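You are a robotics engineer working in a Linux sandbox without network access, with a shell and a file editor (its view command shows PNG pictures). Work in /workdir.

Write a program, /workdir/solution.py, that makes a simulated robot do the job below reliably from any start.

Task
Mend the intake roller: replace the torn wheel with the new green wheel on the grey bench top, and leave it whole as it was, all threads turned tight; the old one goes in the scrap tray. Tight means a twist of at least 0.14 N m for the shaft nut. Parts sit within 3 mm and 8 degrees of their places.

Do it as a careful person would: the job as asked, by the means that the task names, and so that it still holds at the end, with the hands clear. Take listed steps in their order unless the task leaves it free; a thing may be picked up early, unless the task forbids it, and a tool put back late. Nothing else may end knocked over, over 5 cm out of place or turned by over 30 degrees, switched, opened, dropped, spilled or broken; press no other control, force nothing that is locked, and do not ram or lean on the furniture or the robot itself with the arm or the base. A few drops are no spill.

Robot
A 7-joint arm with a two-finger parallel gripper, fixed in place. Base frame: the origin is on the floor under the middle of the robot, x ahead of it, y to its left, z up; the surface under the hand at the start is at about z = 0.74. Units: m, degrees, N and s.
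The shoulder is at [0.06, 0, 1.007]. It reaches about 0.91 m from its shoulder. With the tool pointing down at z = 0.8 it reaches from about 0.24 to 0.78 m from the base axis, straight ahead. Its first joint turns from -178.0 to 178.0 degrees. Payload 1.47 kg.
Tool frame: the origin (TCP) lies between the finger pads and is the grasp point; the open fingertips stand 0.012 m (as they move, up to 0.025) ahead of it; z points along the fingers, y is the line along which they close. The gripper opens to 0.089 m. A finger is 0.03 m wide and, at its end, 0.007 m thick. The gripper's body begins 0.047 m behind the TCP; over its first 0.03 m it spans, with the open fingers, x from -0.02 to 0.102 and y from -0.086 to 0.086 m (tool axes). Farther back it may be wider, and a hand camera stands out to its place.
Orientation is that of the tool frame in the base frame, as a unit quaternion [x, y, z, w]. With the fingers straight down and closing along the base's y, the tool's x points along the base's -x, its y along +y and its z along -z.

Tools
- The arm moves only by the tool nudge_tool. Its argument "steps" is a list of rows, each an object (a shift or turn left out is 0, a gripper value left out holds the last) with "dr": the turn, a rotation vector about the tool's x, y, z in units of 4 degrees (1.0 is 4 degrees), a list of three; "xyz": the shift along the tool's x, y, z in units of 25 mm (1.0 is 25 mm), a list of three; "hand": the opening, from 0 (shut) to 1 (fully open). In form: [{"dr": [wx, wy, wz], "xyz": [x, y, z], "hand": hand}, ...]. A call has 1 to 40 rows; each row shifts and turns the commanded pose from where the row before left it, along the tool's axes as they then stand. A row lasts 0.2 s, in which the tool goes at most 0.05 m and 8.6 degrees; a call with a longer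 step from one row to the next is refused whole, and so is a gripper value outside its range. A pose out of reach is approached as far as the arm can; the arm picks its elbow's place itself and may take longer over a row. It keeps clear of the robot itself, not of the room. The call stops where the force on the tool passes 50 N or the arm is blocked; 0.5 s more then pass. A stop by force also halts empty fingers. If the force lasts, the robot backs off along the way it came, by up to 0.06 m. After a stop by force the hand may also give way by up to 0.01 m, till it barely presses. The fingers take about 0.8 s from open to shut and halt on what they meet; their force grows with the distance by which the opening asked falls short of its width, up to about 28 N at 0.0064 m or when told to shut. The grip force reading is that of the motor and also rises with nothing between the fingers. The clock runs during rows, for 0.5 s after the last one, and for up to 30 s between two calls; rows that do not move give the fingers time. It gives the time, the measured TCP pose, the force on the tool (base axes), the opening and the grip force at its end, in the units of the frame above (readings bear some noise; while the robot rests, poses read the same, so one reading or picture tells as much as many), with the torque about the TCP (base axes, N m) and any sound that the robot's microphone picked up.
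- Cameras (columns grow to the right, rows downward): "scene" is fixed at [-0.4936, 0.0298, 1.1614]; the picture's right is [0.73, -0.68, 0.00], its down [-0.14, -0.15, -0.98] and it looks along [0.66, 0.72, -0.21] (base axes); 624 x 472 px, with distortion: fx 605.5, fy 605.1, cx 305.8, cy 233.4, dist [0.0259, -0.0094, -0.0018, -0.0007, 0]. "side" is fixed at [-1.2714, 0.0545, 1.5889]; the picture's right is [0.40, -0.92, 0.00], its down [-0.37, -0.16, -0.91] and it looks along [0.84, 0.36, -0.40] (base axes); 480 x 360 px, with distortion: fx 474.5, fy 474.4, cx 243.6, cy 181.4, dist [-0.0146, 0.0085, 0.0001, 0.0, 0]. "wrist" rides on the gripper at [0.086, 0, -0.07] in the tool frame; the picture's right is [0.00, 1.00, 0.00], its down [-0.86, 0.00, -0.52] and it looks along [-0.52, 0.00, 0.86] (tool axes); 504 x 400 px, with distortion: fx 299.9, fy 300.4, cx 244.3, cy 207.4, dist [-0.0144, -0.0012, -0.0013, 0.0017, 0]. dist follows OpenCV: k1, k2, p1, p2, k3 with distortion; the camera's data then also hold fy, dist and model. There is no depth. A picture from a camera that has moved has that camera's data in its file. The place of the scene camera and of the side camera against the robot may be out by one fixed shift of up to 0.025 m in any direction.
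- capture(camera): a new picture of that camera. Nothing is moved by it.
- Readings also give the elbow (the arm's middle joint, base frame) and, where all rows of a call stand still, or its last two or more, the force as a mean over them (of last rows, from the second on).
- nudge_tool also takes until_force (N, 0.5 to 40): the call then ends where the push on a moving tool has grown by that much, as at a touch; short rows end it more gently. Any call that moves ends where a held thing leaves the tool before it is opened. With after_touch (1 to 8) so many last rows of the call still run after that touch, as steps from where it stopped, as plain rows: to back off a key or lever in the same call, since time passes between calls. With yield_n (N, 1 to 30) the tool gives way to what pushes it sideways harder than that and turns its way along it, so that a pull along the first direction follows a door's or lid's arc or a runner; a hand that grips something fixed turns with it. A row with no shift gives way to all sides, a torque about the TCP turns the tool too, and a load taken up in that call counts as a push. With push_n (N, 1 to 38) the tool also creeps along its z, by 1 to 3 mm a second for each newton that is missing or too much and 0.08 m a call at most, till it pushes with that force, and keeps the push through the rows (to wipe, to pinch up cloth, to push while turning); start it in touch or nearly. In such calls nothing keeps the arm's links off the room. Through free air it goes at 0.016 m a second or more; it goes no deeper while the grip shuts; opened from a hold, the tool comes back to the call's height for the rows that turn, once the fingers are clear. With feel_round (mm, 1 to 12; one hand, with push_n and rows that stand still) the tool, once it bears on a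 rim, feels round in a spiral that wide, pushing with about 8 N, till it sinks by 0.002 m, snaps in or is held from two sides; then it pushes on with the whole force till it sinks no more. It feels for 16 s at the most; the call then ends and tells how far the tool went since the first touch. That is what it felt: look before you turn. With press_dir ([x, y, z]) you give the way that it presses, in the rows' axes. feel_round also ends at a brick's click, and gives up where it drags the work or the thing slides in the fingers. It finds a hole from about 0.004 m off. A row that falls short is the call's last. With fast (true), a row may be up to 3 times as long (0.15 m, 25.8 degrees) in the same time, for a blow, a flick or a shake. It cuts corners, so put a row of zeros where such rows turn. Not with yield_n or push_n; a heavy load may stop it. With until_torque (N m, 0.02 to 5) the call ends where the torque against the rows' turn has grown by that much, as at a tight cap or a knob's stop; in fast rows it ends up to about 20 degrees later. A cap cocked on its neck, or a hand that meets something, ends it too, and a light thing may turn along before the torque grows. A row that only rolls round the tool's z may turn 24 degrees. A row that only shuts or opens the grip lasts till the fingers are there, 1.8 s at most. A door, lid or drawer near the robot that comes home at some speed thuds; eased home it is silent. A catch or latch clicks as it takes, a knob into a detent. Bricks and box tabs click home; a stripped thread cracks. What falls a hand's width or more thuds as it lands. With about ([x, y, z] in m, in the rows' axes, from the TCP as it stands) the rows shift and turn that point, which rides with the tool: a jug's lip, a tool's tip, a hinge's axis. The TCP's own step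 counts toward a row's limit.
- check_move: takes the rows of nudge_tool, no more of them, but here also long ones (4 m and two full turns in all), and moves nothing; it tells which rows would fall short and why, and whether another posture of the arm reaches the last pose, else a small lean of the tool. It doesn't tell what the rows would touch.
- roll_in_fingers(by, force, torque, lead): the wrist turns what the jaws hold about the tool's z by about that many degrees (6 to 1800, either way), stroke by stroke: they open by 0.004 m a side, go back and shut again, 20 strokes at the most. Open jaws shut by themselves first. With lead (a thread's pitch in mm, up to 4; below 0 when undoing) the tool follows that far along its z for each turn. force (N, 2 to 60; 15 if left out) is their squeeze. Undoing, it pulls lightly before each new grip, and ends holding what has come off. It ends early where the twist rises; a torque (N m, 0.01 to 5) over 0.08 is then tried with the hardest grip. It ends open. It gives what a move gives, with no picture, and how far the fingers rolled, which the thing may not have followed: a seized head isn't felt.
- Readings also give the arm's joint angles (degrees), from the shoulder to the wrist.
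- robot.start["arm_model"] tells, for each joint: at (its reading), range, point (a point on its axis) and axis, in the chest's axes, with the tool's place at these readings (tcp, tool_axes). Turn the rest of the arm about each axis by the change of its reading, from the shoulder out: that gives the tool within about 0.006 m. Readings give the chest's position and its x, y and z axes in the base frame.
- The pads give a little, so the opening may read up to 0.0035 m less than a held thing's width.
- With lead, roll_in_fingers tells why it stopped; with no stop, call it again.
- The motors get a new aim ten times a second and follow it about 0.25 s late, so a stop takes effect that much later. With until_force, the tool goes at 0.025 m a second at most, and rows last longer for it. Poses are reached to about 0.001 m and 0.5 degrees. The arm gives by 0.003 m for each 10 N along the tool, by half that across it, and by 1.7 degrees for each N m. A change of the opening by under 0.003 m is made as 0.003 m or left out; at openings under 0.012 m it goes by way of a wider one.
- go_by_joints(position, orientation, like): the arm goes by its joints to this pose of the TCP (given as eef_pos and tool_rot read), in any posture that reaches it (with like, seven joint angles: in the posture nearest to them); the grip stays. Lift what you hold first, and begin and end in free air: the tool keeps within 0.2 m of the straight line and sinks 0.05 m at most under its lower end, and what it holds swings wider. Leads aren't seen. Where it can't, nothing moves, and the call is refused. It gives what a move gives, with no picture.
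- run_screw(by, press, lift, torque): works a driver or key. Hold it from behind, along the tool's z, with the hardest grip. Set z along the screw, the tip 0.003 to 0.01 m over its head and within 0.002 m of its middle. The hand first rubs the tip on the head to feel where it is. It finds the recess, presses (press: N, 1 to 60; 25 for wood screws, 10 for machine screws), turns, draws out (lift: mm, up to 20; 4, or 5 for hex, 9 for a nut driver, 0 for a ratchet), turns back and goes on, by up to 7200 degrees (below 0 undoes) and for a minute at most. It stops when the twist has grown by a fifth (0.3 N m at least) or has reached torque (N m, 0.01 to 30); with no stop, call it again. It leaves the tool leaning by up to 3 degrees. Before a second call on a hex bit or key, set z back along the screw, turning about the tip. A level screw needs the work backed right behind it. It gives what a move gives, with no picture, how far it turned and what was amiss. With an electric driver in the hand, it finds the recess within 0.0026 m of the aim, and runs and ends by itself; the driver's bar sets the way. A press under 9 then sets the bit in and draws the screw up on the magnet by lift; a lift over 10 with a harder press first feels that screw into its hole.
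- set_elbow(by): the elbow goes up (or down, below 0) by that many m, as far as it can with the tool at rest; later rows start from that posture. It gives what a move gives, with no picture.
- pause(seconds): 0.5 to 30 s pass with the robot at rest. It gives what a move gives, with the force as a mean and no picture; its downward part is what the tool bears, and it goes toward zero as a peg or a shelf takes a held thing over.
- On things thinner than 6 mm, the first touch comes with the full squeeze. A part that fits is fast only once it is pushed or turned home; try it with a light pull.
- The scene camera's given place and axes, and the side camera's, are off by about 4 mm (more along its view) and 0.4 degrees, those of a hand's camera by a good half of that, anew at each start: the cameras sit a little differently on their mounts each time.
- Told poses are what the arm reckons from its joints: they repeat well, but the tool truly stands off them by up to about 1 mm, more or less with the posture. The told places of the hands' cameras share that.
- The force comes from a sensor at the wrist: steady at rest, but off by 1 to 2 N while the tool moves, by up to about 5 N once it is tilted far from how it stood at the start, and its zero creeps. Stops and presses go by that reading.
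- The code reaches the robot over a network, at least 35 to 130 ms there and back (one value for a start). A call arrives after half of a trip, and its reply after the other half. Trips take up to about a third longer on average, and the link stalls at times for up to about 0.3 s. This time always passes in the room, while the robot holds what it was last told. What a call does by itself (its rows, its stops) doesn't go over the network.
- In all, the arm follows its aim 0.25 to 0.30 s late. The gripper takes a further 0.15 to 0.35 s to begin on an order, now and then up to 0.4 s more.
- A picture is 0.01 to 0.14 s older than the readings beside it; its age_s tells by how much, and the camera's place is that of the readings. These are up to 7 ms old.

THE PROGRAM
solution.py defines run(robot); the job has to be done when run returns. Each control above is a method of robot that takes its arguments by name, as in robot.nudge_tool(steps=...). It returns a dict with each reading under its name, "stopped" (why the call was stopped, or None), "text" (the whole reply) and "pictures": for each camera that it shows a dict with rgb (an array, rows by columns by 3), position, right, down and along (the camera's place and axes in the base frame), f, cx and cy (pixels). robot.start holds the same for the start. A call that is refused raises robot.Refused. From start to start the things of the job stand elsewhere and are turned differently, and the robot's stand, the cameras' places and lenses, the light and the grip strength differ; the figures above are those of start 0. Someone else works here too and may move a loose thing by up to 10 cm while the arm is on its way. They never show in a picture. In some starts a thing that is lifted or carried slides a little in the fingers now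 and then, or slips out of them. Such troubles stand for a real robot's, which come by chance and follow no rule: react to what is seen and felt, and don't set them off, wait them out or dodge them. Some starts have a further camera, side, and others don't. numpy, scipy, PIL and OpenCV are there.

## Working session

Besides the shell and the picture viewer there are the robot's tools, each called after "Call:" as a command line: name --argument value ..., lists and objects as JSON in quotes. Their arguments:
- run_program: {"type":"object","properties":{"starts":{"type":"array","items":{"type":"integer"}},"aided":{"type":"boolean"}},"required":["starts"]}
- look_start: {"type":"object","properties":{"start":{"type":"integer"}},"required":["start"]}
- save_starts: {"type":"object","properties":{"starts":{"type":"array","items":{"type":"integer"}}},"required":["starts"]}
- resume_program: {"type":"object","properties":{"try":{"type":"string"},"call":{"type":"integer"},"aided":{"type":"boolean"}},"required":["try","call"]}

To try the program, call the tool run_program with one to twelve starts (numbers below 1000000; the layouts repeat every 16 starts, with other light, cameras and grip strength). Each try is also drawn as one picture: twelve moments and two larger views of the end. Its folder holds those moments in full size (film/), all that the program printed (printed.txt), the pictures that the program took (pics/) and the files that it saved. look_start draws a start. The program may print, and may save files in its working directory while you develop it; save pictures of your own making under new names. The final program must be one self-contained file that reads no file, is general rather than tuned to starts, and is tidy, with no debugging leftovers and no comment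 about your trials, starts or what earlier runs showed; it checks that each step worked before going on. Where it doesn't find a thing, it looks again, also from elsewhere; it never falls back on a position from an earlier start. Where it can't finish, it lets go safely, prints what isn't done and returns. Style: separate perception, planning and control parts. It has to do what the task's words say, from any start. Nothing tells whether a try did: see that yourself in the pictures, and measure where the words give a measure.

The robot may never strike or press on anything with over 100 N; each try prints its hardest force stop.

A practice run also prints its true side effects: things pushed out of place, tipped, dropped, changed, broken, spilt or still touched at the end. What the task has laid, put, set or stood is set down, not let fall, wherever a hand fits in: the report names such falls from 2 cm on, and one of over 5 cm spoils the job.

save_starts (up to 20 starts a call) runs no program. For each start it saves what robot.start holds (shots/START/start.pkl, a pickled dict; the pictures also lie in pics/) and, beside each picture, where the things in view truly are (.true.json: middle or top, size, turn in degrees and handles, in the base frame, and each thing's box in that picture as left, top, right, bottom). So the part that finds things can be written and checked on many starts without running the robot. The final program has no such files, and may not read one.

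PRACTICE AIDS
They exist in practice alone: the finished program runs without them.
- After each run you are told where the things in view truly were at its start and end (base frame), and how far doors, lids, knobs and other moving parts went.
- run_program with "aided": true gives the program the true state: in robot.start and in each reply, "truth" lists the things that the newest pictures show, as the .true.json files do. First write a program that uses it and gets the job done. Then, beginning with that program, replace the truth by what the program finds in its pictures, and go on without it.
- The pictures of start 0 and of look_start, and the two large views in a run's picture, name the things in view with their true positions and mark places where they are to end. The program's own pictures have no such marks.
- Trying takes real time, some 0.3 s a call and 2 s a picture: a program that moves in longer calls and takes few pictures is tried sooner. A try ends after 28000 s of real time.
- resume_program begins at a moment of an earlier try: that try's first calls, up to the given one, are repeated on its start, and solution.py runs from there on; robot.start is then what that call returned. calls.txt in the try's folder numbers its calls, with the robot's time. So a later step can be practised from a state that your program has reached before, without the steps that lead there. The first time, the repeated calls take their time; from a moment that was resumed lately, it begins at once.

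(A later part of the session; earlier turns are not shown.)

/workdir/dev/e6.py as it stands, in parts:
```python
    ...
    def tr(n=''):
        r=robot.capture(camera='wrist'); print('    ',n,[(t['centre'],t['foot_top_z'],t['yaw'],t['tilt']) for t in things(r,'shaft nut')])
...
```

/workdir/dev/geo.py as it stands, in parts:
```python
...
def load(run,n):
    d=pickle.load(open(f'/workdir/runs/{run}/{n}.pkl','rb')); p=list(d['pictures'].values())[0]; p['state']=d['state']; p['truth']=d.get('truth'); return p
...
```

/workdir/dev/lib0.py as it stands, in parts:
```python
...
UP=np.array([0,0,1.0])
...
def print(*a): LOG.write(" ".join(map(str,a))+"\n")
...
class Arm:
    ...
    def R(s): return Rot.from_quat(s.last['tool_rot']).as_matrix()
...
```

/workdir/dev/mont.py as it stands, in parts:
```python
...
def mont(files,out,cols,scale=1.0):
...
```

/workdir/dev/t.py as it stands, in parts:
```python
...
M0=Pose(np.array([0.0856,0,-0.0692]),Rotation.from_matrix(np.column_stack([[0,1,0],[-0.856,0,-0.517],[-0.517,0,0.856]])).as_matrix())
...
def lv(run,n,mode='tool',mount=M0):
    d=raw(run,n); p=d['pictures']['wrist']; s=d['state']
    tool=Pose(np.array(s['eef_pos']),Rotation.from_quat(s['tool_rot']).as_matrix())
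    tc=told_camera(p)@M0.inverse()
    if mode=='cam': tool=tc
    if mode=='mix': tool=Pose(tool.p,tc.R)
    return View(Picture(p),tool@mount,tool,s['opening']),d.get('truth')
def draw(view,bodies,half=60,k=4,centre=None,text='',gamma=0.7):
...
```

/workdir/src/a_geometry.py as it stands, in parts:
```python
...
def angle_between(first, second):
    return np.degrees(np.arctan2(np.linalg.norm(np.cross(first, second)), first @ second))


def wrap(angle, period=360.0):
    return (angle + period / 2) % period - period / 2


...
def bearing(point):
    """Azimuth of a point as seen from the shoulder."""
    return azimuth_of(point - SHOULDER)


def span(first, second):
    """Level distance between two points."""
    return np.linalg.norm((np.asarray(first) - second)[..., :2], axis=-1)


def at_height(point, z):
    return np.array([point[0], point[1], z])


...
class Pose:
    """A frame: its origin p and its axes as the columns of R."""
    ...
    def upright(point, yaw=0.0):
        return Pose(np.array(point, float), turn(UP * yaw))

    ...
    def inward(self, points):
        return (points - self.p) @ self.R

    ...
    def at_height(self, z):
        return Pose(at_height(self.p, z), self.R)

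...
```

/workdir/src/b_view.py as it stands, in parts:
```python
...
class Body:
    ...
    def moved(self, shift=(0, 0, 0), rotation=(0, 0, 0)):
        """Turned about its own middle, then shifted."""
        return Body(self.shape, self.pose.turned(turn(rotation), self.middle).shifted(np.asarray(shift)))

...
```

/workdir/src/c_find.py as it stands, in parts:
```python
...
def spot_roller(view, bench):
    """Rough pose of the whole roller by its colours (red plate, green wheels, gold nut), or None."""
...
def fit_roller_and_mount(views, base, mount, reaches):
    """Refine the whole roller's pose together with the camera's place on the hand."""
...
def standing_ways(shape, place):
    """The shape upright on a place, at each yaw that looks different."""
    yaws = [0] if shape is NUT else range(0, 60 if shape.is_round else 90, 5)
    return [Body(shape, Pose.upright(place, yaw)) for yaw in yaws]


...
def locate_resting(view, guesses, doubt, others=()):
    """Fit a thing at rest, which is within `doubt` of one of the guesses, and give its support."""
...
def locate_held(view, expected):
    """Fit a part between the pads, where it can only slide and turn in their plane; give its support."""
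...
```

```bash
cd /workdir && cat dev/t.py dev/t3.py dev/lib0.py dev/lg.sh dev/v.py dev/mont.py
```

```text
import pickle,glob,sys,time,os
exec(''.join(open(f).read() for f in sorted(glob.glob('/workdir/src/*.py'))))
from PIL import Image, ImageDraw
sys.path.insert(0,'/workdir/dev'); from mont import mont
np.set_printoptions(precision=2,suppress=True,linewidth=200)
M0=Pose(np.array([0.0856,0,-0.0692]),Rotation.from_matrix(np.column_stack([[0,1,0],[-0.856,0,-0.517],[-0.517,0,0.856]])).as_matrix())
def raw(run,n): return pickle.load(open(f'/workdir/runs/{run}/{n}.pkl','rb'))
def lv(run,n,mode='tool',mount=M0):
    d=raw(run,n); p=d['pictures']['wrist']; s=d['state']
    tool=Pose(np.array(s['eef_pos']),Rotation.from_quat(s['tool_rot']).as_matrix())
    tc=told_camera(p)@M0.inverse()
    if mode=='cam': tool=tc
    if mode=='mix': tool=Pose(tool.p,tc.R)
    return View(Picture(p),tool@mount,tool,s['opening']),d.get('truth')
def draw(view,bodies,half=60,k=4,centre=None,text='',gamma=0.7):
    c=view.project(bodies[-1].middle) if centre is None else centre
    x0,y0=int(c[0]-half),int(c[1]-half)
    im=Image.fromarray((255*(view.picture.rgb/255)**gamma).astype(np.uint8)).crop((x0,y0,x0+2*half,y0+2*half)).resize((int(2*half*k),int(2*half*k)),Image.BICUBIC); D=ImageDraw.Draw(im)
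    for b in bodies:
        for u,v in view.project(b.edges(b.visible_edges(view,bodies))[0]):
            u,v=(u-x0+.5)*k,(v-y0+.5)*k; D.rectangle([u-1,v-1,u,v],fill=(255,0,255))
    D.text((3,3),text,fill=(255,255,0))
    return im
exec(open('/workdir/dev/t.py').read())
out=[]
for i in range(16):
    s=pickle.load(open(f'/workdir/shots/{i}/start.pkl','rb')); import json
    t=[t for t in json.load(open(f'/workdir/shots/{i}/pics/000_scene.true.json'))['things'] if t['name']=='shaft nut'][0]
    o=[]
    for c in ('scene','side','wrist'):
        p=s['pictures'][c]; b=spot_roller(View(Picture(p),told_camera(p)),0.74); o.append(None if b is None else int(span(b.p,t['centre'])*1000))
    out.append(o)
print(out)
ims=[]
for s in (1,2,3,4,7,8,9,13):
    r=f'006_start{s}'; O=[lv(r,n) for n in ('o0','o1','o2')]; T=O[0][1]; t=[t for t in T if t['name']=='shaft nut'][0]
    b=spot_roller(O[0][0],0.74); e0=(b.p-t['centre'])[:2]*1000
    b,m=fit_roller_and_mount([O[0][0]],b,M0,(4,3,2))
    b,m=fit_roller_and_mount([O[0][0],lv(r,'k0')[0]],b,m,(8,5,3,2))
    K=[lv(r,n)[0] for n in ('k0','k1','k2','k3')]
    b,m=fit_roller_and_mount(K,b,m,(12,8,5,3,2,1.5))
    print(s,e0,(b.p-at_height(t['centre'],.74))*1000,round(wrap(b.yaw-t['yaw'],180),2),(m.p-M0.p)*1000,np.array([greenness([k.remounted(m) for k in K],b,i) for i in (1,3,5)]),np.array([min(support(k.remounted(m),B,R) for k in K) for R in [roller_bodies(b)] for B in (R[0],R[-3],R[-1])]))
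    M=BenchMap(b.p); t0=time.time(); txt=''
    for v,_ in O:
        v=v.remounted(m); mask=M.mask(v); known=roller_bodies(b); fs=[]
        for nm,sh in (('tray',TRAY),('wheel',WHEEL),('nut',NUT),('collar',COLLAR),('torn',TORN_WHEEL),('spacer',SPACER)):
            for B,sc in find_loose(v,sh,b.p[2],mask,known+fs):
                tt=min(T+O[1][1],key=lambda k:span(k.get('centre',k.get('top')),B.pose.p)); txt+=f" {nm} {span(tt.get('centre',tt.get('top')),B.pose.p)*1000:.0f}mm s{sc:.2f} up{B.pose.axis[2]:.0f};"; fs.append(B)
        M.update(v,mask,known+fs); txt+='|'
    print('    ',txt,round(time.time()-t0,1))
    im=np.zeros((len(M.places),3),np.uint8); im[M.bare]=160; im[M.taken]=(200,0,0); ims.append(Image.fromarray(im.reshape(*M.size,3)[::-1,::-1]))
mont(ims,'/workdir/dev/z.png',4,1.3)
import numpy as np, pickle, time
from scipy.spatial.transform import Rotation as Rot
np.set_printoptions(precision=4,suppress=True,linewidth=200)
UP=np.array([0,0,1.0])
LOG=open("log.txt","w",buffering=1)
def print(*a): LOG.write(" ".join(map(str,a))+"\n")
def orient(az,tilt):
    a,t=np.radians(az),np.radians(tilt)
    r=np.array([np.cos(a),np.sin(a),0]); z=np.sin(t)*r-np.cos(t)*UP; x=np.cos(t)*r+np.sin(t)*UP
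    return np.column_stack([x,np.cross(z,x),z])
def azim(p): return np.degrees(np.arctan2(p[1],p[0]-0.06))
class Arm:
    def __init__(s,robot):
        s.r=robot; s.last=robot.start; s.n=0; s.truth={}; s.sync(); s.note(robot.start)
    def note(s,r):
        s.last=r
        return r
    @property
    def p(s): return np.array(s.last['eef_pos'])
    @property
    def R(s): return Rot.from_quat(s.last['tool_rot']).as_matrix()
    def sync(s): s.cp,s.cR=s.p,s.R
    def show(s,tag):
        r=s.last
        print(tag,'t',r['t'],'p',s.p,'err',((s.p-s.cp)*1000).round(1),'rerr',np.degrees(Rot.from_matrix(s.R@s.cR.T).as_rotvec()).round(2),'F',r['force'],'T',r['ft_torque'],'op',r['opening'],r['finger_force'],'stop',(r['stopped'] or '')[:70],r.get('sound',''))
    def rows(s,p,R,step,turn,hand):
        d=np.asarray(p)-s.cp; rv=Rot.from_matrix(s.cR.T@R).as_rotvec()
        n=max(1,int(np.ceil(np.linalg.norm(d)/step)),int(np.ceil(np.degrees(np.linalg.norm(rv))/turn)))
        out=[];Rk=s.cR
        for k in range(n):
            row={'xyz':(Rk.T@d/n/0.025).tolist(),'dr':(np.degrees(rv)/n/4).tolist()}
            if hand is not None: row['hand']=hand
            out.append(row); Rk=Rk@Rot.from_rotvec(rv/n).as_matrix()
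        return out
    def move(s,p,R=None,step=0.03,turn=7,hand=None,settle=0,tag='mv',**kw):
        R=s.cR if R is None else R
        rows=s.rows(p,R,step,turn,hand)+[{}]*settle
        for i in range(0,len(rows),40):
            r=s.note(s.r.nudge_tool(steps=rows[i:i+40],**kw))
            if r['stopped']: break
        s.cp,s.cR=np.array(p,float),R
        s.show(tag)
        if r['stopped']: s.sync()
        return r
    def grip(s,w,tag='grip'):
        r=s.note(s.r.nudge_tool(steps=[{'hand':float(np.clip(w/0.089,0,1))}])); s.show(tag); return r
    def joints(s,p,R,like=None):
        kw={} if like is None else {'like':like}
        r=s.note(s.r.go_by_joints(position=list(map(float,p)),orientation=Rot.from_matrix(R).as_quat().tolist(),**kw)); s.cp,s.cR=np.array(p,float),R; s.show('joints'); print(r['joint angles']); return r
    def snap(s,name,cam='wrist'):
        r=s.r.capture(camera=cam)
        d=dict(r); d['state']={k:v for k,v in s.last.items() if k!='pictures'}
        pickle.dump(d,open(f'{name}.pkl','wb')); return r
def things(r,name):
    T=r['truth']; T=T['things'] if isinstance(T,dict) else T
    return [t for t in T if t['name']==name]
def ext(w): return 0.012+np.sqrt(0.055**2-(0.035465-(0.089-w)/2)**2)-0.042039
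def drop(w,t): return 0.015*np.sin(np.radians(abs(t)))+ext(w)*np.cos(np.radians(t))
def rad(az): return np.array([np.cos(np.radians(az)),np.sin(np.radians(az)),0])
sed 's/rerr.*F \[/F [/; s/stopped in row//; s/the force on the tool.*/FORCE/' /workdir/runs/$1/log.txt | grep -v "^x " | cut -c1-170
import pickle,sys,numpy as np
from PIL import Image
sys.path.insert(0,'/workdir/dev'); from mont import mont
def L(run,n): return Image.fromarray(list(pickle.load(open(f'/workdir/runs/{run}/{n}.pkl','rb'))['pictures'].values())[0]['rgb'])
if __name__=='__main__':
    run=sys.argv[1]; cols=int(sys.argv[2]); sc=float(sys.argv[3]); box=eval(sys.argv[4])
    mont([L(run,n).crop(box) for n in sys.argv[5:]],'/workdir/dev/z.png',cols,sc)
import sys
from PIL import Image
def mont(files,out,cols,scale=1.0):
    ims=[Image.open(f).convert('RGB') if isinstance(f,str) else f for f in files]
    w=max(i.width for i in ims);h=max(i.height for i in ims)
    w=int(w*scale);h=int(h*scale)
    rows=(len(ims)+cols-1)//cols
    M=Image.new('RGB',(w*cols,h*rows))
    for k,i in enumerate(ims):
        M.paste(i.resize((int(i.width*scale),int(i.height*scale)),Image.LANCZOS),((k%cols)*w,(k//cols)*h))
    M.save(out)
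if __name__=='__main__':
    mont(sys.argv[4:],sys.argv[1],int(sys.argv[2]),float(sys.argv[3]))
```

```bash
cd /workdir && cat dev/e4.py dev/e5.py dev/e6.py; ls runs; cat runs/005_start0/log.txt | cut -c1-200 | head -60
```

```text
def run(robot):
    A=Arm(robot); c=np.array([0.0175,0.665,0]); az=azim(c); T=31
    A.cp=c+[0,0,0.97]; A.cR=orient(az,T)
    def tr(n,name):
        r=A.snap(n); print('    ',n,[(t['centre'],t['yaw'],t['tilt']) for t in things(r,name) if np.linalg.norm(np.array(t['centre'])-A.p)<0.05])
    for k,(name,w,s,z0,dyaw,a,err) in enumerate([('green wheel',0.051,[0.164,0.619,0],0.828,12,0.01,[0,0,0]),('hex spacer',0.021,[0.261,0.521,0],0.85,-3+8,0.007,[0.001,0,0]),('green wheel',0.051,[0.171,0.521,0],0.869,0,0.01,[0,0.002,0]),('shaft collar',0.028,[0.081,0.521,0],0.891,0,0.003,[0.001,-0.001,0])]):
        print('=====',name)
        h=drop(w,T)+0.002; s=np.array(s)-a*rad(az-dyaw); cc=c-a*rad(az)+err
        A.move(s+[0,0,0.97],orient(az-dyaw,T),hand=(w+0.02)/0.089,tag='x')
        A.move(s+[0,0,0.78+h],tag='x'); A.snap(f'q{k}a')
        A.move(s+[0,0,0.74+h],step=0.005,until_force=6)
        A.grip(w-0.012); tr(f'q{k}b',name)
        A.move(s+[0,0,0.93+h],tag='x'); A.move(cc+[0,0,0.93+h],orient(az,T),tag='x'); tr(f'q{k}c',name)
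        A.move(cc+[0,0,0.908+h],step=0.002,until_force=8); tr(f'q{k}d',name)
        for z in (0.902,0.899,0.895): A.move(cc+[0,0,z+h],step=0.001,until_force=12)
        tr(f'q{k}e',name)
        A.move(cc+[0,0,z0+0.003+h],step=0.004,until_force=12)
        A.move(cc+[0,0,z0-0.003+h],step=0.001,until_force=4); tr(f'q{k}f',name)
        A.grip(w+0.015); tr(f'q{k}g',name); A.move(cc+[0,0,0.97],step=0.01,tag='x')
    s=np.array([0,0.52,0]); h=ext(0.028)+0.004
    A.move(s+[0,0,0.97],orient(az,0),hand=0.5,tag='x'); A.move(s+[0,0,0.8],tag='x'); A.snap('n0');  A.move(s+[0,0,0.74+h],step=0.005,until_force=6); A.grip(0.016); tr('n1','shaft nut')
    A.move(s+[0,0,0.93+h],tag='x'); A.move(c+[0,0,0.93+h],tag='x');A.move(c+[0,0,0.92+h]);  tr('n2','shaft nut')
    A.move(c+[0,0,0.905+h],step=0.001,until_force=3); tr('n3','shaft nut')
    for k in range(4):
        r=A.note(robot.roll_in_fingers(by=1800,lead=1.25,force=25,torque=0.2)); print(r['text'].split(']]')[-1]); A.sync(); A.show('rolled'); tr(f'n4{k}','shaft nut')
        if r['stopped']: break
    A.move(A.p+[0,0,0.04],step=0.005)
def run(robot):
    A=Arm(robot); T=31
    def still(n):
        A.note(robot.pause(seconds=0.5)); return A.snap(n)
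    def wheel(r): 
        t=[t for t in things(r,'green wheel') if np.hypot(*(np.array(t['centre'])-c)[:2])>0.03]
        print('   wheel',[(k['centre'],k['yaw'],k['tilt']) for k in t],'tray',[k.get('top') for k in things(r,'scrap tray')])
        return np.array(t[0]['centre'])*[1,1,0] if t else None
    c=np.array(things(robot.start,'shaft nut')[0]['centre'])*[1,1,0]; az=azim(c); S=np.array([0.06,0,0]); d=np.linalg.norm(c-S)
    wheel(robot.start)
    A.joints(S+(d-0.1)*rad(az)+[0,0,1.15],orient(az,T),like=[az,0,0,110,0,45,0]); wheel(still('o0'))
    for k,da in enumerate([-22,15]):
        A.move(S+(d-0.1)*rad(az+da)+[0,0,1.15],orient(az+da,T)); wheel(still(f'o{k+1}'))
    for tgt,R in [(S+0.38*rad(az)+[0,0,0.77],orient(az,T)),(S+0.45*rad(az)+[0,0,0.77],orient(az,T)),(S+0.5*rad(az+20)+[0,0,0.77],orient(az+20,T)),(c+[0,0,0.85],orient(az-30,T)),(S+0.88*rad(az)+[0,0,0.77],orient(az,T))]:
        r=robot.check_move(steps=A.rows(tgt,R,0.1,30,None)); print('CHECK',{k:v for k,v in r.items() if k not in('truth','pictures','text')})
    A.move(c+[0,0,0.97],orient(az,T)); still('k0')
    for k,da in enumerate([0,-90,90]):
        if k==2: A.move(c+[0,0,0.955],orient(az,0),tag='x')
        A.move(c+[0,0,0.955],orient(az+da,0)); r=still(f'k{k+1}'); print(A.last['joint angles'])
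    A.move(c+[0,0,1.05],orient(az,T)); w=wheel(still('k4'))
    v=c-w; aw=azim(w); rel=(np.degrees(np.arctan2(-v[1],-v[0]))-aw+180)%360-180
    ag=aw if abs(rel)>60 else aw+rel-60*np.sign(rel)
    if abs(rel)>140: ag=aw+30*np.sign(rel)
    print('rel',rel,ag-aw)
    s=w-0.01*rad(ag); h=drop(0.051,T)+0.003
    A.move(s+[0,0,1.0],orient(ag,T)); A.move(s+[0,0,0.82]); w2=wheel(still('w0')); print(A.last['joint angles'])
    if w2 is None or np.linalg.norm(w2-w)>0.005: print('MOVED'); return
    A.move(s+[0,0,0.74+h],step=0.005,until_force=6,hand=0.8); A.grip(0.039); still('w1')
    A.move(s+[0,0,0.78+h]); wheel(still('w2')); A.move(s+[0,0,0.97]); wheel(still('w3'))
    A.move(c-0.08*rad(az)+[0,0,0.97],orient(az,T)); wheel(still('w4'))
    A.move(c-0.01*rad(az)+[0,0,0.96],orient(az,T)); still('w5')
    A.move(s+[0,0,0.97],orient(ag,T)); A.move(s+[0,0,0.755+h]); wheel(still('w6')); A.move(s+[0,0,0.735+h],until_force=3,step=0.002); A.grip(0.07); A.move(s+[0,0,0.82]); wheel(still('w7'))
def run(robot):
    A=Arm(robot); c=np.array([0.0175,0.665,0]); az=azim(c)
    def tr(n=''):
        r=robot.capture(camera='wrist'); print('    ',n,[(t['centre'],t['foot_top_z'],t['yaw'],t['tilt']) for t in things(r,'shaft nut')])
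    def roll(by,lead,step=20,**kw):
        n=int(np.ceil(abs(by)/step)); r=A.note(robot.nudge_tool(steps=[{'dr':[0,0,by/n/4],'xyz':[0,0,lead*by/360/n/0.025]}]*n,**kw)); A.sync(); A.show(f'roll{by} J7 {r["joint angles"][6]}'); 
        extra=[l for l in r['text'].split('\n') if 'sound' in l or 'heard' in l]
        if extra: print(extra)
        return r
    def hold():
        r=A.note(robot.pause(seconds=0.5)); A.show('  hold')
    roll(25,0)
    A.move(c+[0,0,0.945],step=0.01); tr()
    A.move(c+[0,0,0.925],step=0.001,until_force=3); tr('touch')
    try: roll(20,0.00125); step=20
    except robot.Refused as e: print('REFUSED',e); step=8
    for k in range(9):
        r=roll(250,0.00125,step,until_torque=0.1); tr()
        if r['stopped']: break
        A.grip(0.038,'x'); roll(-250,0); A.grip(0.016,'x')
    hold()
    A.grip(0.038,'x'); roll(-60,0); hold(); A.grip(0.016,'x'); hold()
    for k in range(14):
        roll(2,0,1); 
        if k%2: tr()
        if abs(A.last['ft_torque'][2])>0.3: break
    hold(); A.grip(0.038,'x'); tr('released'); A.grip(0.016,'x')
    for k in range(5):
        roll(-1,0,1)
    tr()
002_start0
003_start0
004_start0
005_start0
006_start1
006_start13
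006_start2
006_start3
006_start4
006_start7
006_start8
006_start9
007_start0
===== green wheel
x t 308.3 p [0.1629 0.6077 0.9683] err [ 0.4 -1.4 -1.7] rerr [0.35 0.14 0.14] F [0.5, 0.0, 0.0] T [-0.03, 0.09, 0.04] op 0.0708 0.0 stop  
x t 310.1 p [0.1624 0.6079 0.8081] err [-0.1 -1.2 -0.9] rerr [0.44 0.22 0.17] F [0.3, -0.1, 0.3] T [-0.04, 0.07, 0.01] op 0.0708 0.0 stop  
mv t 312.8 p [0.1622 0.6079 0.7673] err [-0.3 -1.2 -1.7] rerr [0.28 0.23 0.16] F [0.4, -0.3, 0.2] T [0.01, 0.1, 0.03] op 0.0708 0.1 stop  
grip t 314.2 p [0.1618 0.6081 0.7672] err [-0.7 -1.  -1.8] rerr [ 0.08 -0.09  0.16] F [-0.1, -0.2, 0.7] T [-0.05, 0.05, 0.0] op 0.0504 28.0 stop  
     q0b [([0.164, 0.619, 0.751], 108.0, 0)]
x t 316.4 p [0.1624 0.6073 0.9578] err [-0.1 -1.8 -1.2] rerr [ 0.01 -0.01  0.18] F [0.4, 0.6, -0.2] T [-0.11, 0.1, 0.03] op 0.0504 27.8 stop  
x t 318.5 p [0.0178 0.6534 0.9579] err [-0.3 -1.6 -1.1] rerr [-0.06  0.26 -0.05] F [0.3, 0.4, 0.2] T [-0.1, 0.09, 0.03] op 0.0504 27.8 stop  
     q0c [([0.018, 0.665, 0.941], 119.0, 0)]
mv t 321.7 p [0.018  0.6543 0.9364] err [-0.1 -0.7 -0.6] rerr [-0.06  0.26 -0.05] F [0.3, 0.3, 0.0] T [-0.07, 0.07, 0.01] op 0.0504 28.0 stop  
     q0d [([0.018, 0.666, 0.92], 119.0, 0)]
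mv t 323.9 p [0.0184 0.6544 0.93  ] err [ 0.3 -0.6 -1. ] rerr [-0.06  0.26 -0.05] F [0.2, 0.1, -0.2] T [-0.02, 0.06, 0.0] op 0.0504 27.9 stop  
mv t 325.3 p [0.0186 0.6547 0.9275] err [ 0.5 -0.3 -0.5] rerr [-0.06  0.26 -0.05] F [0.0, 0.5, -0.3] T [-0.08, 0.04, -0.01] op 0.0504 28.0 stop  
mv t 327.0 p [0.018  0.6541 0.9239] err [-0.1 -0.9 -0.1] rerr [-0.06  0.26 -0.05] F [0.3, 0.2, 0.0] T [-0.08, 0.06, 0.01] op 0.0504 28.0 stop  
     q0e [([0.018, 0.665, 0.907], 119.0, 0)]
mv t 330.9 p [0.018  0.6538 0.8775] err [-0.1 -1.2 17.5] rerr [0.1  0.07 0.06] F [1.2, -1.3, 1.3] T [-0.08, 0.09, 0.02] op 0.0504 28.4 stop stopped in row 15: the force on the tool changed by as much 
mv t 332.0 p [0.018  0.6537 0.8775] err [-0.1 -1.3 23.5] rerr [-0.    0.04 -0.16] F [1.0, -0.4, 0.7] T [-0.05, 0.11, 0.04] op 0.0504 27.8 stop stopped in row 2: the force on the tool changed by as muc
     q0f [([0.018, 0.665, 0.861], 119.0, 0)]
grip t 333.6 p [0.0178 0.6552 0.8773] err [-0.2  1.5 -0.2] rerr [-0.    0.16  0.04] F [0.5, 0.1, 0.1] T [-0.04, 0.1, 0.03] op 0.0656 0.0 stop  
     q0g [([0.018, 0.665, 0.861], 119.0, 0)]
x t 336.4 p [0.0183 0.6556 0.9701] err [0.2 0.6 0.1] rerr [0. 0. 0.] F [0.7, -0.1, 0.1] T [-0.01, 0.12, 0.04] op 0.0656 0.1 stop  
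===== hex spacer
x t 339.1 p [0.2605 0.515  0.97  ] err [-0.3  1.   0. ] rerr [0.18 0.14 0.21] F [0.7, 0.2, 0.4] T [-0.07, 0.12, 0.04] op 0.0408 0.0 stop  
x t 341.0 p [0.2606 0.5165 0.8118] err [-0.2  2.5  0.7] rerr [0.18 0.14 0.21] F [0.5, 0.6, 0.1] T [-0.09, 0.11, 0.03] op 0.0408 0.2 stop  
mv t 343.6 p [0.2607 0.5158 0.7715] err [-0.1  1.8  0.4] rerr [0.26 0.07 0.19] F [0.6, 0.2, 0.1] T [-0.06, 0.11, 0.03] op 0.0408 0.0 stop  
grip t 345.1 p [0.2607 0.5158 0.7716] err [-0.1  1.8  0.5] rerr [0.26 0.07 0.19] F [0.7, 0.3, 0.2] T [-0.06, 0.13, 0.04] op 0.0208 28.0 stop  
     q1b [([0.261, 0.521, 0.75], 0.0, 0)]
x t 347.3 p [0.2605 0.5152 0.9621] err [-0.3  1.2  1. ] rerr [0.08 0.09 0.11] F [0.5, 0.2, -0.1] T [-0.05, 0.11, 0.04] op 0.0208 27.3 stop  
x t 350.7 p [0.0202 0.6588 0.9617] err [1.3 0.8 0.6] rerr [ 0.11 -0.25 -0.03] F [0.3, 0.4, 0.1] T [-0.06, 0.08, 0.01] op 0.0208 28.2 stop  
     q1c [([0.02, 0.664, 0.94], 5.0, 0)]
mv t 354.7 p [0.0188 0.6599 0.9399] err [-0.1  1.9  0.8] rerr [ 0.11 -0.25 -0.03] F [0.5, -0.5, 0.6] T [0.0, 0.09, 0.02] op 0.0208 27.5 stop  
     q1d [([0.019, 0.665, 0.918], 5.0, 0)]
mv t 357.0 p [0.0188 0.66   0.9338] err [-0.1  2.   0.7] rerr [ 0.11 -0.25 -0.03] F [0.7, -0.2, 0.0] T [0.01, 0.12, 0.04] op 0.0208 27.9 stop  
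mv t 358.4 p [0.0183 0.6592 0.9308] err [-0.6  1.2  0.7] rerr [ 0.03 -0.17 -0.  ] F [0.5, 0.0, -0.1] T [-0.01, 0.11, 0.03] op 0.0208 27.7 stop  
mv t 360.1 p [0.0178 0.6595 0.9303] err [-1.1  1.5  4.2] rerr [ 0.18 -0.01  0.04] F [-0.9, -1.6, 4.7] T [-0.06, 0.14, 0.02] op 0.0208 28.6 stop  
     q1e [([0.018, 0.665, 0.908], 5.0, 0)]
mv t 361.6 p [0.0178 0.6596 0.9279] err [-1.1  1.6 43.8] rerr [-0.05 -0.05 -0.14] F [-1.1, -0.7, -1.7] T [-0.04, 0.12, -0.02] op 0.0208 27.6 stop stopped in row 4: the force on the tool changed by as 
mv t 363.4 p [0.0178 0.6596 0.928 ] err [-1.1  1.6 49.9] rerr [ 0.08 -0.08 -0.02] F [-0.4, -1.0, -0.9] T [-0.07, 0.15, 0.0] op 0.0208 27.6 stop stopped in row 6: the force on the tool changed by as mu
     q1f [([0.018, 0.665, 0.906], 5.0, 0)]
grip t 364.9 p [0.019  0.6594 0.9282] err [ 1.2 -0.2  0.2] rerr [ 0.08 -0.05  0.49] F [0.5, 0.0, 0.1] T [-0.01, 0.1, 0.02] op 0.0356 0.1 stop  
     q1g [([0.018, 0.665, 0.882], -1.0, 0)]
x t 366.8 p [0.0198 0.6576 0.9698] err [ 0.9 -0.4 -0.2] rerr [-0.    0.03  0.51] F [0.4, 0.4, -0.2] T [-0.05, 0.09, 0.02] op 0.0356 0.0 stop  
===== green wheel
x t 369.0 p [0.1725 0.5115 0.9693] err [ 0.9  0.5 -0.7] rerr [ 0.1  -0.06  0.53] F [0.4, 0.2, 0.4] T [-0.07, 0.09, 0.03] op 0.0708 0.1 stop  
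x t 370.9 p [0.1728 0.5122 0.8086] err [ 1.2  1.2 -0.4] rerr [ 0.03 -0.1   0.35] F [-0.2, -0.1, 0.5] T [-0.04, 0.02, -0.03] op 0.0708 0.0 stop  
mv t 373.5 p [0.1733 0.5116 0.7688] err [ 1.7  0.6 -0.2] rerr [ 0.11 -0.18  0.33] F [0.1, -0.1, 0.5] T [-0.04, 0.05, 0.0] op 0.0708 0.0 stop  
grip t 375.0 p [0.1731 0.5117 0.7691] err [1.5 0.7 0.1] rerr [ 0.1  -0.02  0.37] F [-0.1, -0.1, 1.0] T [0.01, 0.13, 0.02] op 0.0504 27.9 stop  
     q2b [([0.173, 0.521, 0.751], -1.0, 1)]
x t 377.3 p [0.1737 0.5111 0.9589] err [ 2.1  0.1 -0.1] rerr [-0.14  0.09  0.24] F [0.9, 0.0, 0.1] T [-0.05, 0.13, 0.03] op 0.0504 27.8 stop  
x t 379.6 p [0.0189 0.6571 0.9594] err [0.8 0.1 0.4] rerr [-0.14  0.09  0.24] F [0.4, 0.2, -0.3] T [-0.03, 0.1, 0.02] op 0.0504 28.1 stop  
     q2c [([0.018, 0.666, 0.942], -1.0, 0)]
mv t 382.8 p [0.019  0.6577 0.9375] err [0.9 0.7 0.5] rerr [-0.14  0.09  0.24] F [0.3, 0.0, -0.5] T [0.01, 0.09, 0.01] op 0.0504 28.0 stop  
     q2d [([0.019, 0.667, 0.92], -1.0, 0)]
mv t 385.2 p [0.0191 0.6579 0.9316] err [1.  0.9 0.6] rerr [-0.14  0.09  0.24] F [0.4, 0.2, -0.2] T [-0.05, 0.09, 0.03] op 0.0504 27.6 stop  
mv t 386.7 p [0.019  0.6577 0.9292] err [0.9 0.7 1.2] rerr [-0.14  0.09  0.24] F [0.5, 0.2, 0.1] T [-0.06, 0.11, 0.04] op 0.0504 27.8 stop  
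mv t 388.4 p [0.0188 0.6576 0.9288] err [0.7 0.6 4.8] rerr [0.12 0.16 0.34] F [0.9, -2.4, 5.3] T [-0.08, 0.14, 0.04] op 0.0504 27.3 stop  
     q2e [([0.018, 0.667, 0.911], -1.0, 0)]
mv t 390.0 p [0.0181 0.6576 0.9283] err [-0.   0.6 27.3] rerr [ 0.28 -0.04  0.45] F [0.2, -1.8, 1.1] T [-0.05, 0.08, 0.02] op 0.0504 28.2 stop stopped in row 4: the force on the tool changed by as muc
mv t 391.5 p [0.0179 0.6572 0.9279] err [-0.2  0.2 32.9] rerr [0. 0. 0.] F [0.2, -0.7, 0.1] T [-0.06, 0.11, 0.03] op 0.0504 28.1 stop stopped in row 5: the force on the tool changed by as much as was 
     q2f [([0.018, 0.666, 0.91], -1.0, 1)]
```

```bash
cd /workdir && python dev/v.py 006_start1 3 0.9 "(0,0,504,400)" o0 o1 o2 k0 w0 w4 && cat shots/0/pics/000_scene.true.json | head -c 3000; python -c "
import pickle
s=pickle.load(open('shots/0/start.pkl','rb'))
print(s.keys()); print(s['arm_model'])"
```

```text
{"time_s": 0.0, "things": [{"name": "roller pulley", "centre": [0.018, 0.665, 0.778], "size": [0.04, 0.04, 0.016], "yaw": 0.0, "tilt": 0, "foot_top_z": [0.77, 0.786], "box": [249, 369, 276, 381]}, {"name": "green wheel", "centre": [0.018, 0.665, 0.797], "size": [0.051, 0.051, 0.022], "yaw": 0.0, "tilt": 0, "foot_top_z": [0.786, 0.808], "box": [245, 345, 280, 372]}, {"name": "hex spacer", "centre": [0.018, 0.665, 0.818], "size": [0.021, 0.021, 0.02], "yaw": 0.0, "tilt": 0, "foot_top_z": [0.808, 0.828], "box": [255, 343, 269, 354]}, {"name": "green wheel", "centre": [0.164, 0.619, 0.751], "size": [0.051, 0.051, 0.022], "yaw": 108.0, "tilt": 0, "foot_top_z": [0.74, 0.762], "box": [337, 355, 370, 381]}, {"name": "hex spacer", "centre": [0.018, 0.665, 0.86], "size": [0.021, 0.021, 0.02], "yaw": 0.0, "tilt": 0, "foot_top_z": [0.85, 0.87], "box": [255, 315, 269, 326]}, {"name": "green wheel",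 "centre": [0.018, 0.665, 0.88], "size": [0.051, 0.051, 0.022], "yaw": 0.0, "tilt": 0, "foot_top_z": [0.869, 0.891], "box": [244, 291, 280, 316]}, {"name": "shaft collar", "centre": [0.018, 0.665, 0.897], "size": [0.028, 0.028, 0.012], "yaw": 0.0, "tilt": 0, "foot_top_z": [0.891, 0.903], "box": [251, 285, 272, 298]}, {"name": "shaft nut", "centre": [0.018, 0.665, 0.912], "size": [0.028, 0.028, 0.015], "yaw": 0.0, "tilt": 0, "foot_top_z": [0.905, 0.92], "box": [251, 274, 272, 288]}, {"name": "torn wheel", "centre": [0.018, 0.665, 0.839], "size": [0.051, 0.051, 0.022], "yaw": 0.0, "tilt": 0, "foot_top_z": [0.828, 0.85], "box": [244, 318, 280, 344]}, {"name": "scrap tray", "top": [0.353, 0.672, 0.744], "size": [0.124, 0.124], "yaw": -6.0}]}dict_keys(['stopped', 'text', 't', 'eef_pos', 'tool_rot', 'force', 'ft_torque', 'opening', 'finger_force', 'joint angles', 'elbow', 'chest position', 'chest axes', 'pictures', 'arm_model'])
{'at': [82.8, -2.51, 0.59, 82.45, 0.02, 100.06, -96.61], 'range': [[-175.0, 175.0], [-116.0, 118.0], [-175.0, 175.0], [-3.0, 181.0], [-175.0, 175.0], [-95.0, 178.0], [-175.0, 175.0]], 'point': [[0.06, 0.0, 0.0], [0.06, 0.0, 0.0], [0.0584, -0.0127, 0.2927], [0.0644, 0.0394, 0.295], [0.1016, 0.3609, 0.4312], [0.1016, 0.3609, 0.4312], [0.1104, 0.4364, 0.3342]], 'axis': [[0.0, 0.0, 1.0], [-0.9921, 0.1253, 0.0], [-0.0055, -0.0435, 0.999], [-0.9934, 0.1151, -0.0005], [0.1132, 0.9781, 0.1748], [-0.9934, 0.115, -0.0001], [0.0001, 0.0001, -1.0]], 'slides': [False, False, False, False, False, False, False], 'tcp': [0.1104, 0.4364, 0.1844], 'tool_axes': [[-1.0, -0.0001, -0.0001], [-0.0001, 1.0, 0.0001], [0.0001, 0.0001, -1.0]]}
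```

View /workdir/dev/z.png

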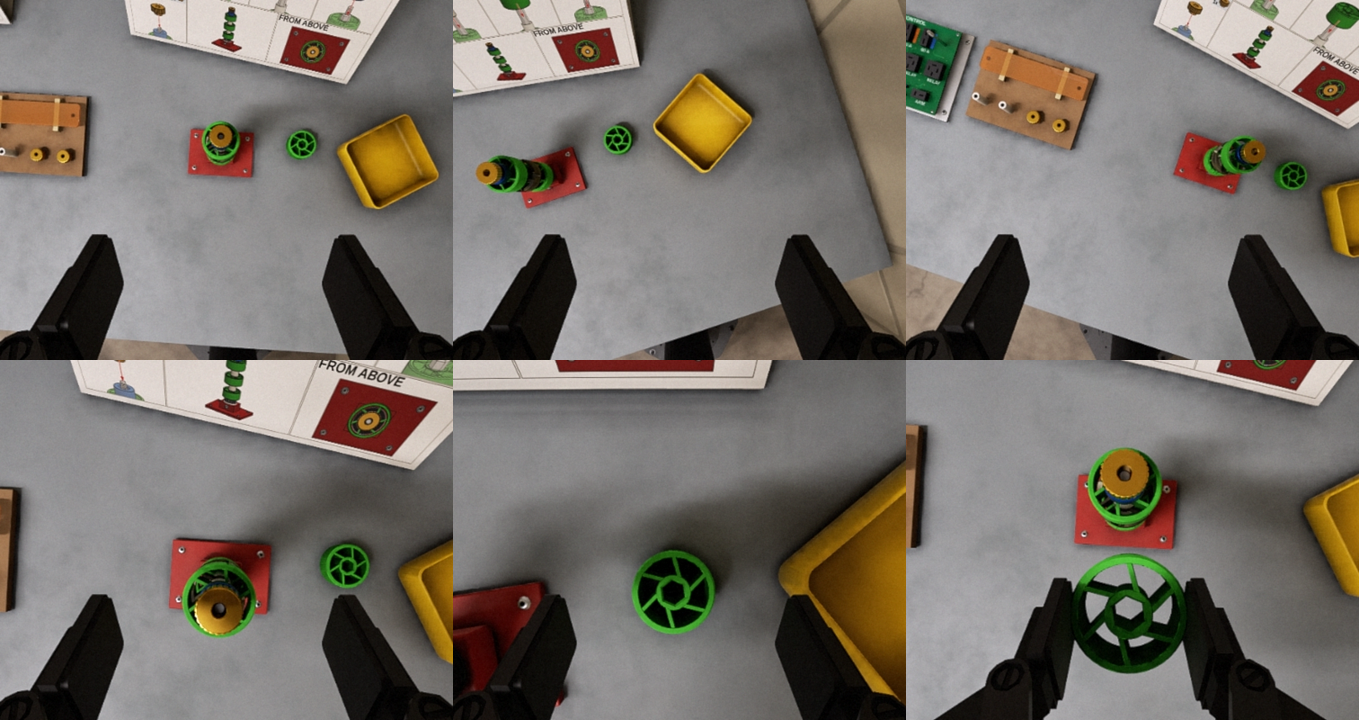

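View /workdir/start0/pics/000_scene.png

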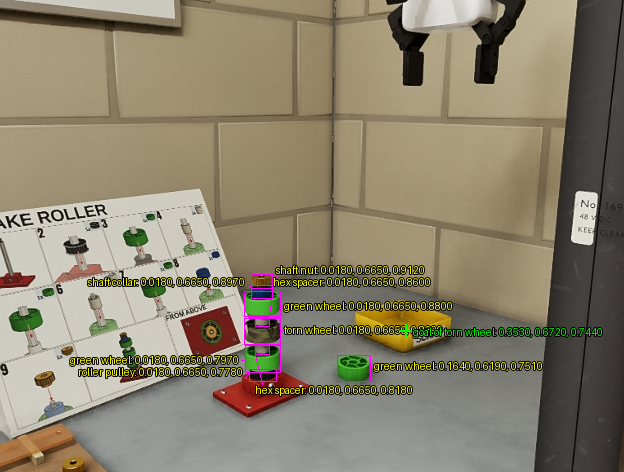

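```bash
cd /workdir && cat > dev/t4.py <<'EOF'
exec(open('/workdir/dev/t.py').read())
import json
for i in range(16):
    T=[]
    for c in ('scene','side','wrist'):
        f=f'/workdir/shots/{i}/pics/000_{c}.true.json'
        if os.path.exists(f): T+=json.load(open(f))['things']
    n=[t for t in T if t['name']=='shaft nut'][0]; c=np.array(n['centre'])
    w=[t for t in T if t['name']=='green wheel' and span(t['centre'],c)>0.03]; tr=[t for t in T if t['name']=='scrap tray']
    az=bearing(c); F=Pose.upright(at_height(c,0),az)
    print(i,'az %.0f r %.3f yaw rel %.0f'%(az,span(c,SHOULDER),wrap(n['yaw']-az,180)),'wheel',(F.inward(np.array(w[0]['centre']))[:2],round(span(w[0]['centre'],SHOULDER),3)) if w else None,'tray',(F.inward(np.array(tr[0]['top']))[:2],round(span(tr[0]['top'],SHOULDER),3),round(wrap(tr[0]['yaw']-bearing(np.array(tr[0]['top'])),90))) if tr else None)
EOF
python dev/t4.py; python dev/v.py 004_start0 6 0.8 "(110,130,390,400)" p0a p0c p0d p0e p0f nutpark p1a p1c p1d p1e p1f shaft1 p2a p2c p2d p2e p2f shaft2 p3a p3c p3d p3e p3f
```

```text
0 az 94 r 0.666 yaw rel 86 wheel (array([-0.06, -0.14]), np.float64(0.628)) tray (array([-0.01, -0.33]), np.float64(0.733), 18)
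1 az -41 r 0.624 yaw rel 86 wheel (array([ 0.01, -0.15]), np.float64(0.655)) tray None
2 az 20 r 0.537 yaw rel 70 wheel (array([-0.09,  0.02]), np.float64(0.443)) tray (array([-0.16, -0.24]), np.float64(0.448), 4)
3 az 80 r 0.624 yaw rel -80 wheel (array([ 0.1 , -0.05]), np.float64(0.73)) tray (array([-0.04, -0.2 ]), np.float64(0.618), 6)
4 az 17 r 0.632 yaw rel 73 wheel (array([-0.08, -0.15]), np.float64(0.568)) tray (array([-0.14, -0.28]), np.float64(0.566), 33)
5 az 47 r 0.623 yaw rel 88 wheel (array([-0.04,  0.1 ]), np.float64(0.597)) tray (array([-0.07, -0.27]), np.float64(0.618), -18)
6 az -56 r 0.583 yaw rel -79 wheel (array([ 0.09, -0.11]), np.float64(0.681)) tray None
7 az 17 r 0.632 yaw rel 73 wheel (array([ 0.09, -0.07]), np.float64(0.721)) tray (array([-0.1 , -0.29]), np.float64(0.604), -45)
8 az 47 r 0.623 yaw rel 88 wheel (array([0.09, 0.02]), np.float64(0.717)) tray (array([-0.03, -0.19]), np.float64(0.624), -43)
9 az -36 r 0.580 yaw rel 81 wheel (array([-0.  , -0.15]), np.float64(0.598)) tray (array([ 0.02, -0.31]), np.float64(0.681), -12)
10 az -32 r 0.638 yaw rel 77 wheel (array([ 0.01, -0.15]), np.float64(0.67)) tray (array([-0.03, -0.27]), np.float64(0.665), 4)
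11 az -51 r 0.626 yaw rel -84 wheel (array([ 0.08, -0.09]), np.float64(0.711)) tray (array([ 0.06, -0.33]), np.float64(0.765), -44)
12 az 56 r 0.635 yaw rel 79 wheel (array([-0.02, -0.13]), np.float64(0.631)) tray (array([-0.11, -0.31]), np.float64(0.61), -9)
13 az -59 r 0.642 yaw rel -76 wheel (array([ 0.14, -0.07]), np.float64(0.782)) tray None
14 az -41 r 0.624 yaw rel 86 wheel (array([-0.02, -0.2 ]), np.float64(0.634)) tray None
15 az -32 r 0.638 yaw rel 77 wheel (array([0.12, 0.02]), np.float64(0.758)) tray (array([-0.1 , -0.17]), np.float64(0.568), -26)
```

View /workdir/dev/z.png

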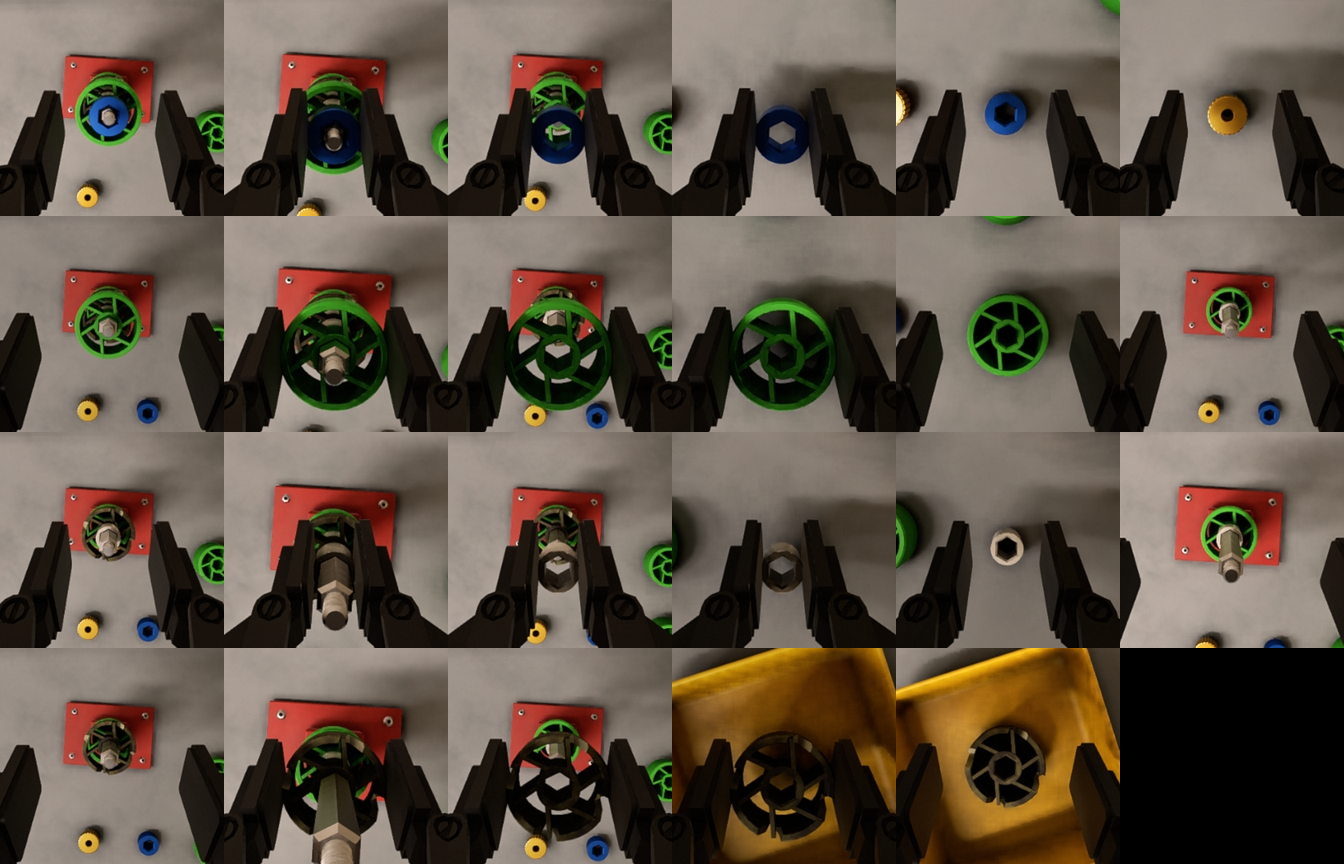

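```bash
cd /workdir && cat > dev/t5.py <<'EOF'
exec(open('/workdir/dev/t.py').read())
O=lv('002_start0','a0'); b=spot_roller(O[0],0.74)
b,m=fit_roller_and_mount([O[0]],b,M0,(4,3,2))
K=[lv('002_start0',n)[0] for n in ('a2','a3','a4')]
b,m=fit_roller_and_mount([O[0],K[0]],b,m,(8,5,3,2))
b,m=fit_roller_and_mount([O[0]]+K,b,m,(12,8,5,3,2,1.5)); print(b.p*1000,b.yaw,(m.p-M0.p)*1000)
pickle.dump((b.p,b.R,m.p,m.R),open('/workdir/dev/cal0.pkl','wb'))
ims=[]
def near(T,name,p): return min([t for t in T if t['name']==name],key=lambda t:np.linalg.norm(t['centre']-p))
N={COLLAR:'shaft collar',WHEEL:'green wheel',SPACER:'hex spacer',TORN_WHEEL:'torn wheel',NUT:'shaft nut'}
rng=np.random.default_rng(0)
def rep(tag,v,B,sc,t,t0):
    print(tag,N[B.shape],(B.middle-t['centre'])*1000,'yaw',round(wrap(B.pose.yaw-t['yaw'],60),1),'tilt',round(angle_between(B.pose.axis,UP),1),'s',round(sc,2),round(time.time()-t0,1)); ims.append(draw(v,[B],90,1.3,text=tag))
for k,sh in enumerate((COLLAR,WHEEL,SPACER,TORN_WHEEL)):
    for n in 'de':
        v,T=lv('004_start0',f'p{k}{n}',mount=m); t=near(T,N[sh],v.tool.p); t0=time.time()
        E=Body(sh,Pose.upright(np.array(t['centre'])-sh.middle,t['yaw']+rng.uniform(-20,20))).moved(v.tool.R@[rng.uniform(-.006,.006),0,rng.uniform(-.006,.006)])
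        E=E.moved(-v.tool.R[:,1]*v.tool.inward(E.middle)[1])
        B,sc=locate_held(v,E); rep(f'p{k}{n}',v,B,sc,t,t0)
    v,T=lv('004_start0',f'p{k}f',mount=m); t=near(T,N[sh],v.tool.p); t0=time.time()
    B,sc=locate_resting(v,standing_ways(sh,np.array(t['centre'])-sh.middle+[0.004,-0.005,0]),0.01); rep(f'p{k}f',v,B,sc,t,t0)
v,T=lv('004_start0','nutpark',mount=m); t=near(T,N[NUT],v.tool.p); t0=time.time()
B,sc=locate_resting(v,standing_ways(NUT,np.array(t['centre'])-NUT.middle+[0.004,-0.005,0]),0.01); rep('nutpark',v,B,sc,t,t0)
for run,n in (('002_start0','a6'),('005_start0','n1'),('005_start0','n2')):
    v,T=lv(run,n,mount=m); t=near(T,N[NUT],v.tool.p); t0=time.time(); sh=NUT
    E=Body(sh,Pose.upright(np.array(t['centre'])-sh.middle,0)).moved(v.tool.R@[rng.uniform(-.003,.003),0,rng.uniform(-.003,.003)])
    E=E.moved(-v.tool.R[:,1]*v.tool.inward(E.middle)[1])
    B,sc=locate_held(v,E); rep(n,v,B,sc,t,t0)
mont(ims,'/workdir/dev/z.png',6)
EOF
python dev/t5.py
```

```text
[ 19.51 664.65 739.94] -0.7157251084453446 [-0.55  1.41  0.54]
p0d shaft collar [0.04 0.2  1.89] yaw 7.9 tilt 2.9 s 0.35 0.9
p0e shaft collar [ 1.14 -0.77 -0.76] yaw 7.4 tilt 0.1 s 0.47 0.9
p0f shaft collar [ 1.12 -0.8   0.02] yaw 0.4 tilt 0.0 s 0.69 0.1
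p1d green wheel [-0.49  1.12  4.22] yaw -2.6 tilt 1.0 s 0.25 1.3
p1e green wheel [0.82 0.92 3.11] yaw -2.9 tilt 1.7 s 0.36 1.4
p1f green wheel [ 1.3  -0.85  0.01] yaw -1.4 tilt 0.0 s 0.59 0.1
p2d hex spacer [  0.31  -8.2  -18.13] yaw 0.9 tilt 11.5 s 0.27 0.9
p2e hex spacer [  0.36  -5.57 -10.33] yaw -12.8 tilt 17.6 s 0.28 0.9
p2f hex spacer [ 0.56 -0.45  0.02] yaw 0.6 tilt 0.0 s 0.64 0.1
p3d torn wheel [1.11 0.25 0.43] yaw -1.1 tilt 0.0 s 0.42 1.4
p3e torn wheel [ 0.76 -0.17 -0.1 ] yaw -0.1 tilt 1.0 s 0.36 1.4
p3f torn wheel [ 0.87 -0.83 -0.04] yaw -1.1 tilt 0.0 s 0.44 0.1
nutpark shaft nut [ 1.01 -0.97 -0.05] yaw 8.0 tilt 0.0 s 0.58 0.0
a6 shaft nut [-0.3  -3.66  4.26] yaw 16.9 tilt 4.0 s 0.34 0.1
n1 shaft nut [0.29 0.45 0.43] yaw 7.9 tilt 1.7 s 0.3 0.1
n2 shaft nut [0.39 0.71 0.89] yaw 8.2 tilt 2.3 s 0.31 0.2
```

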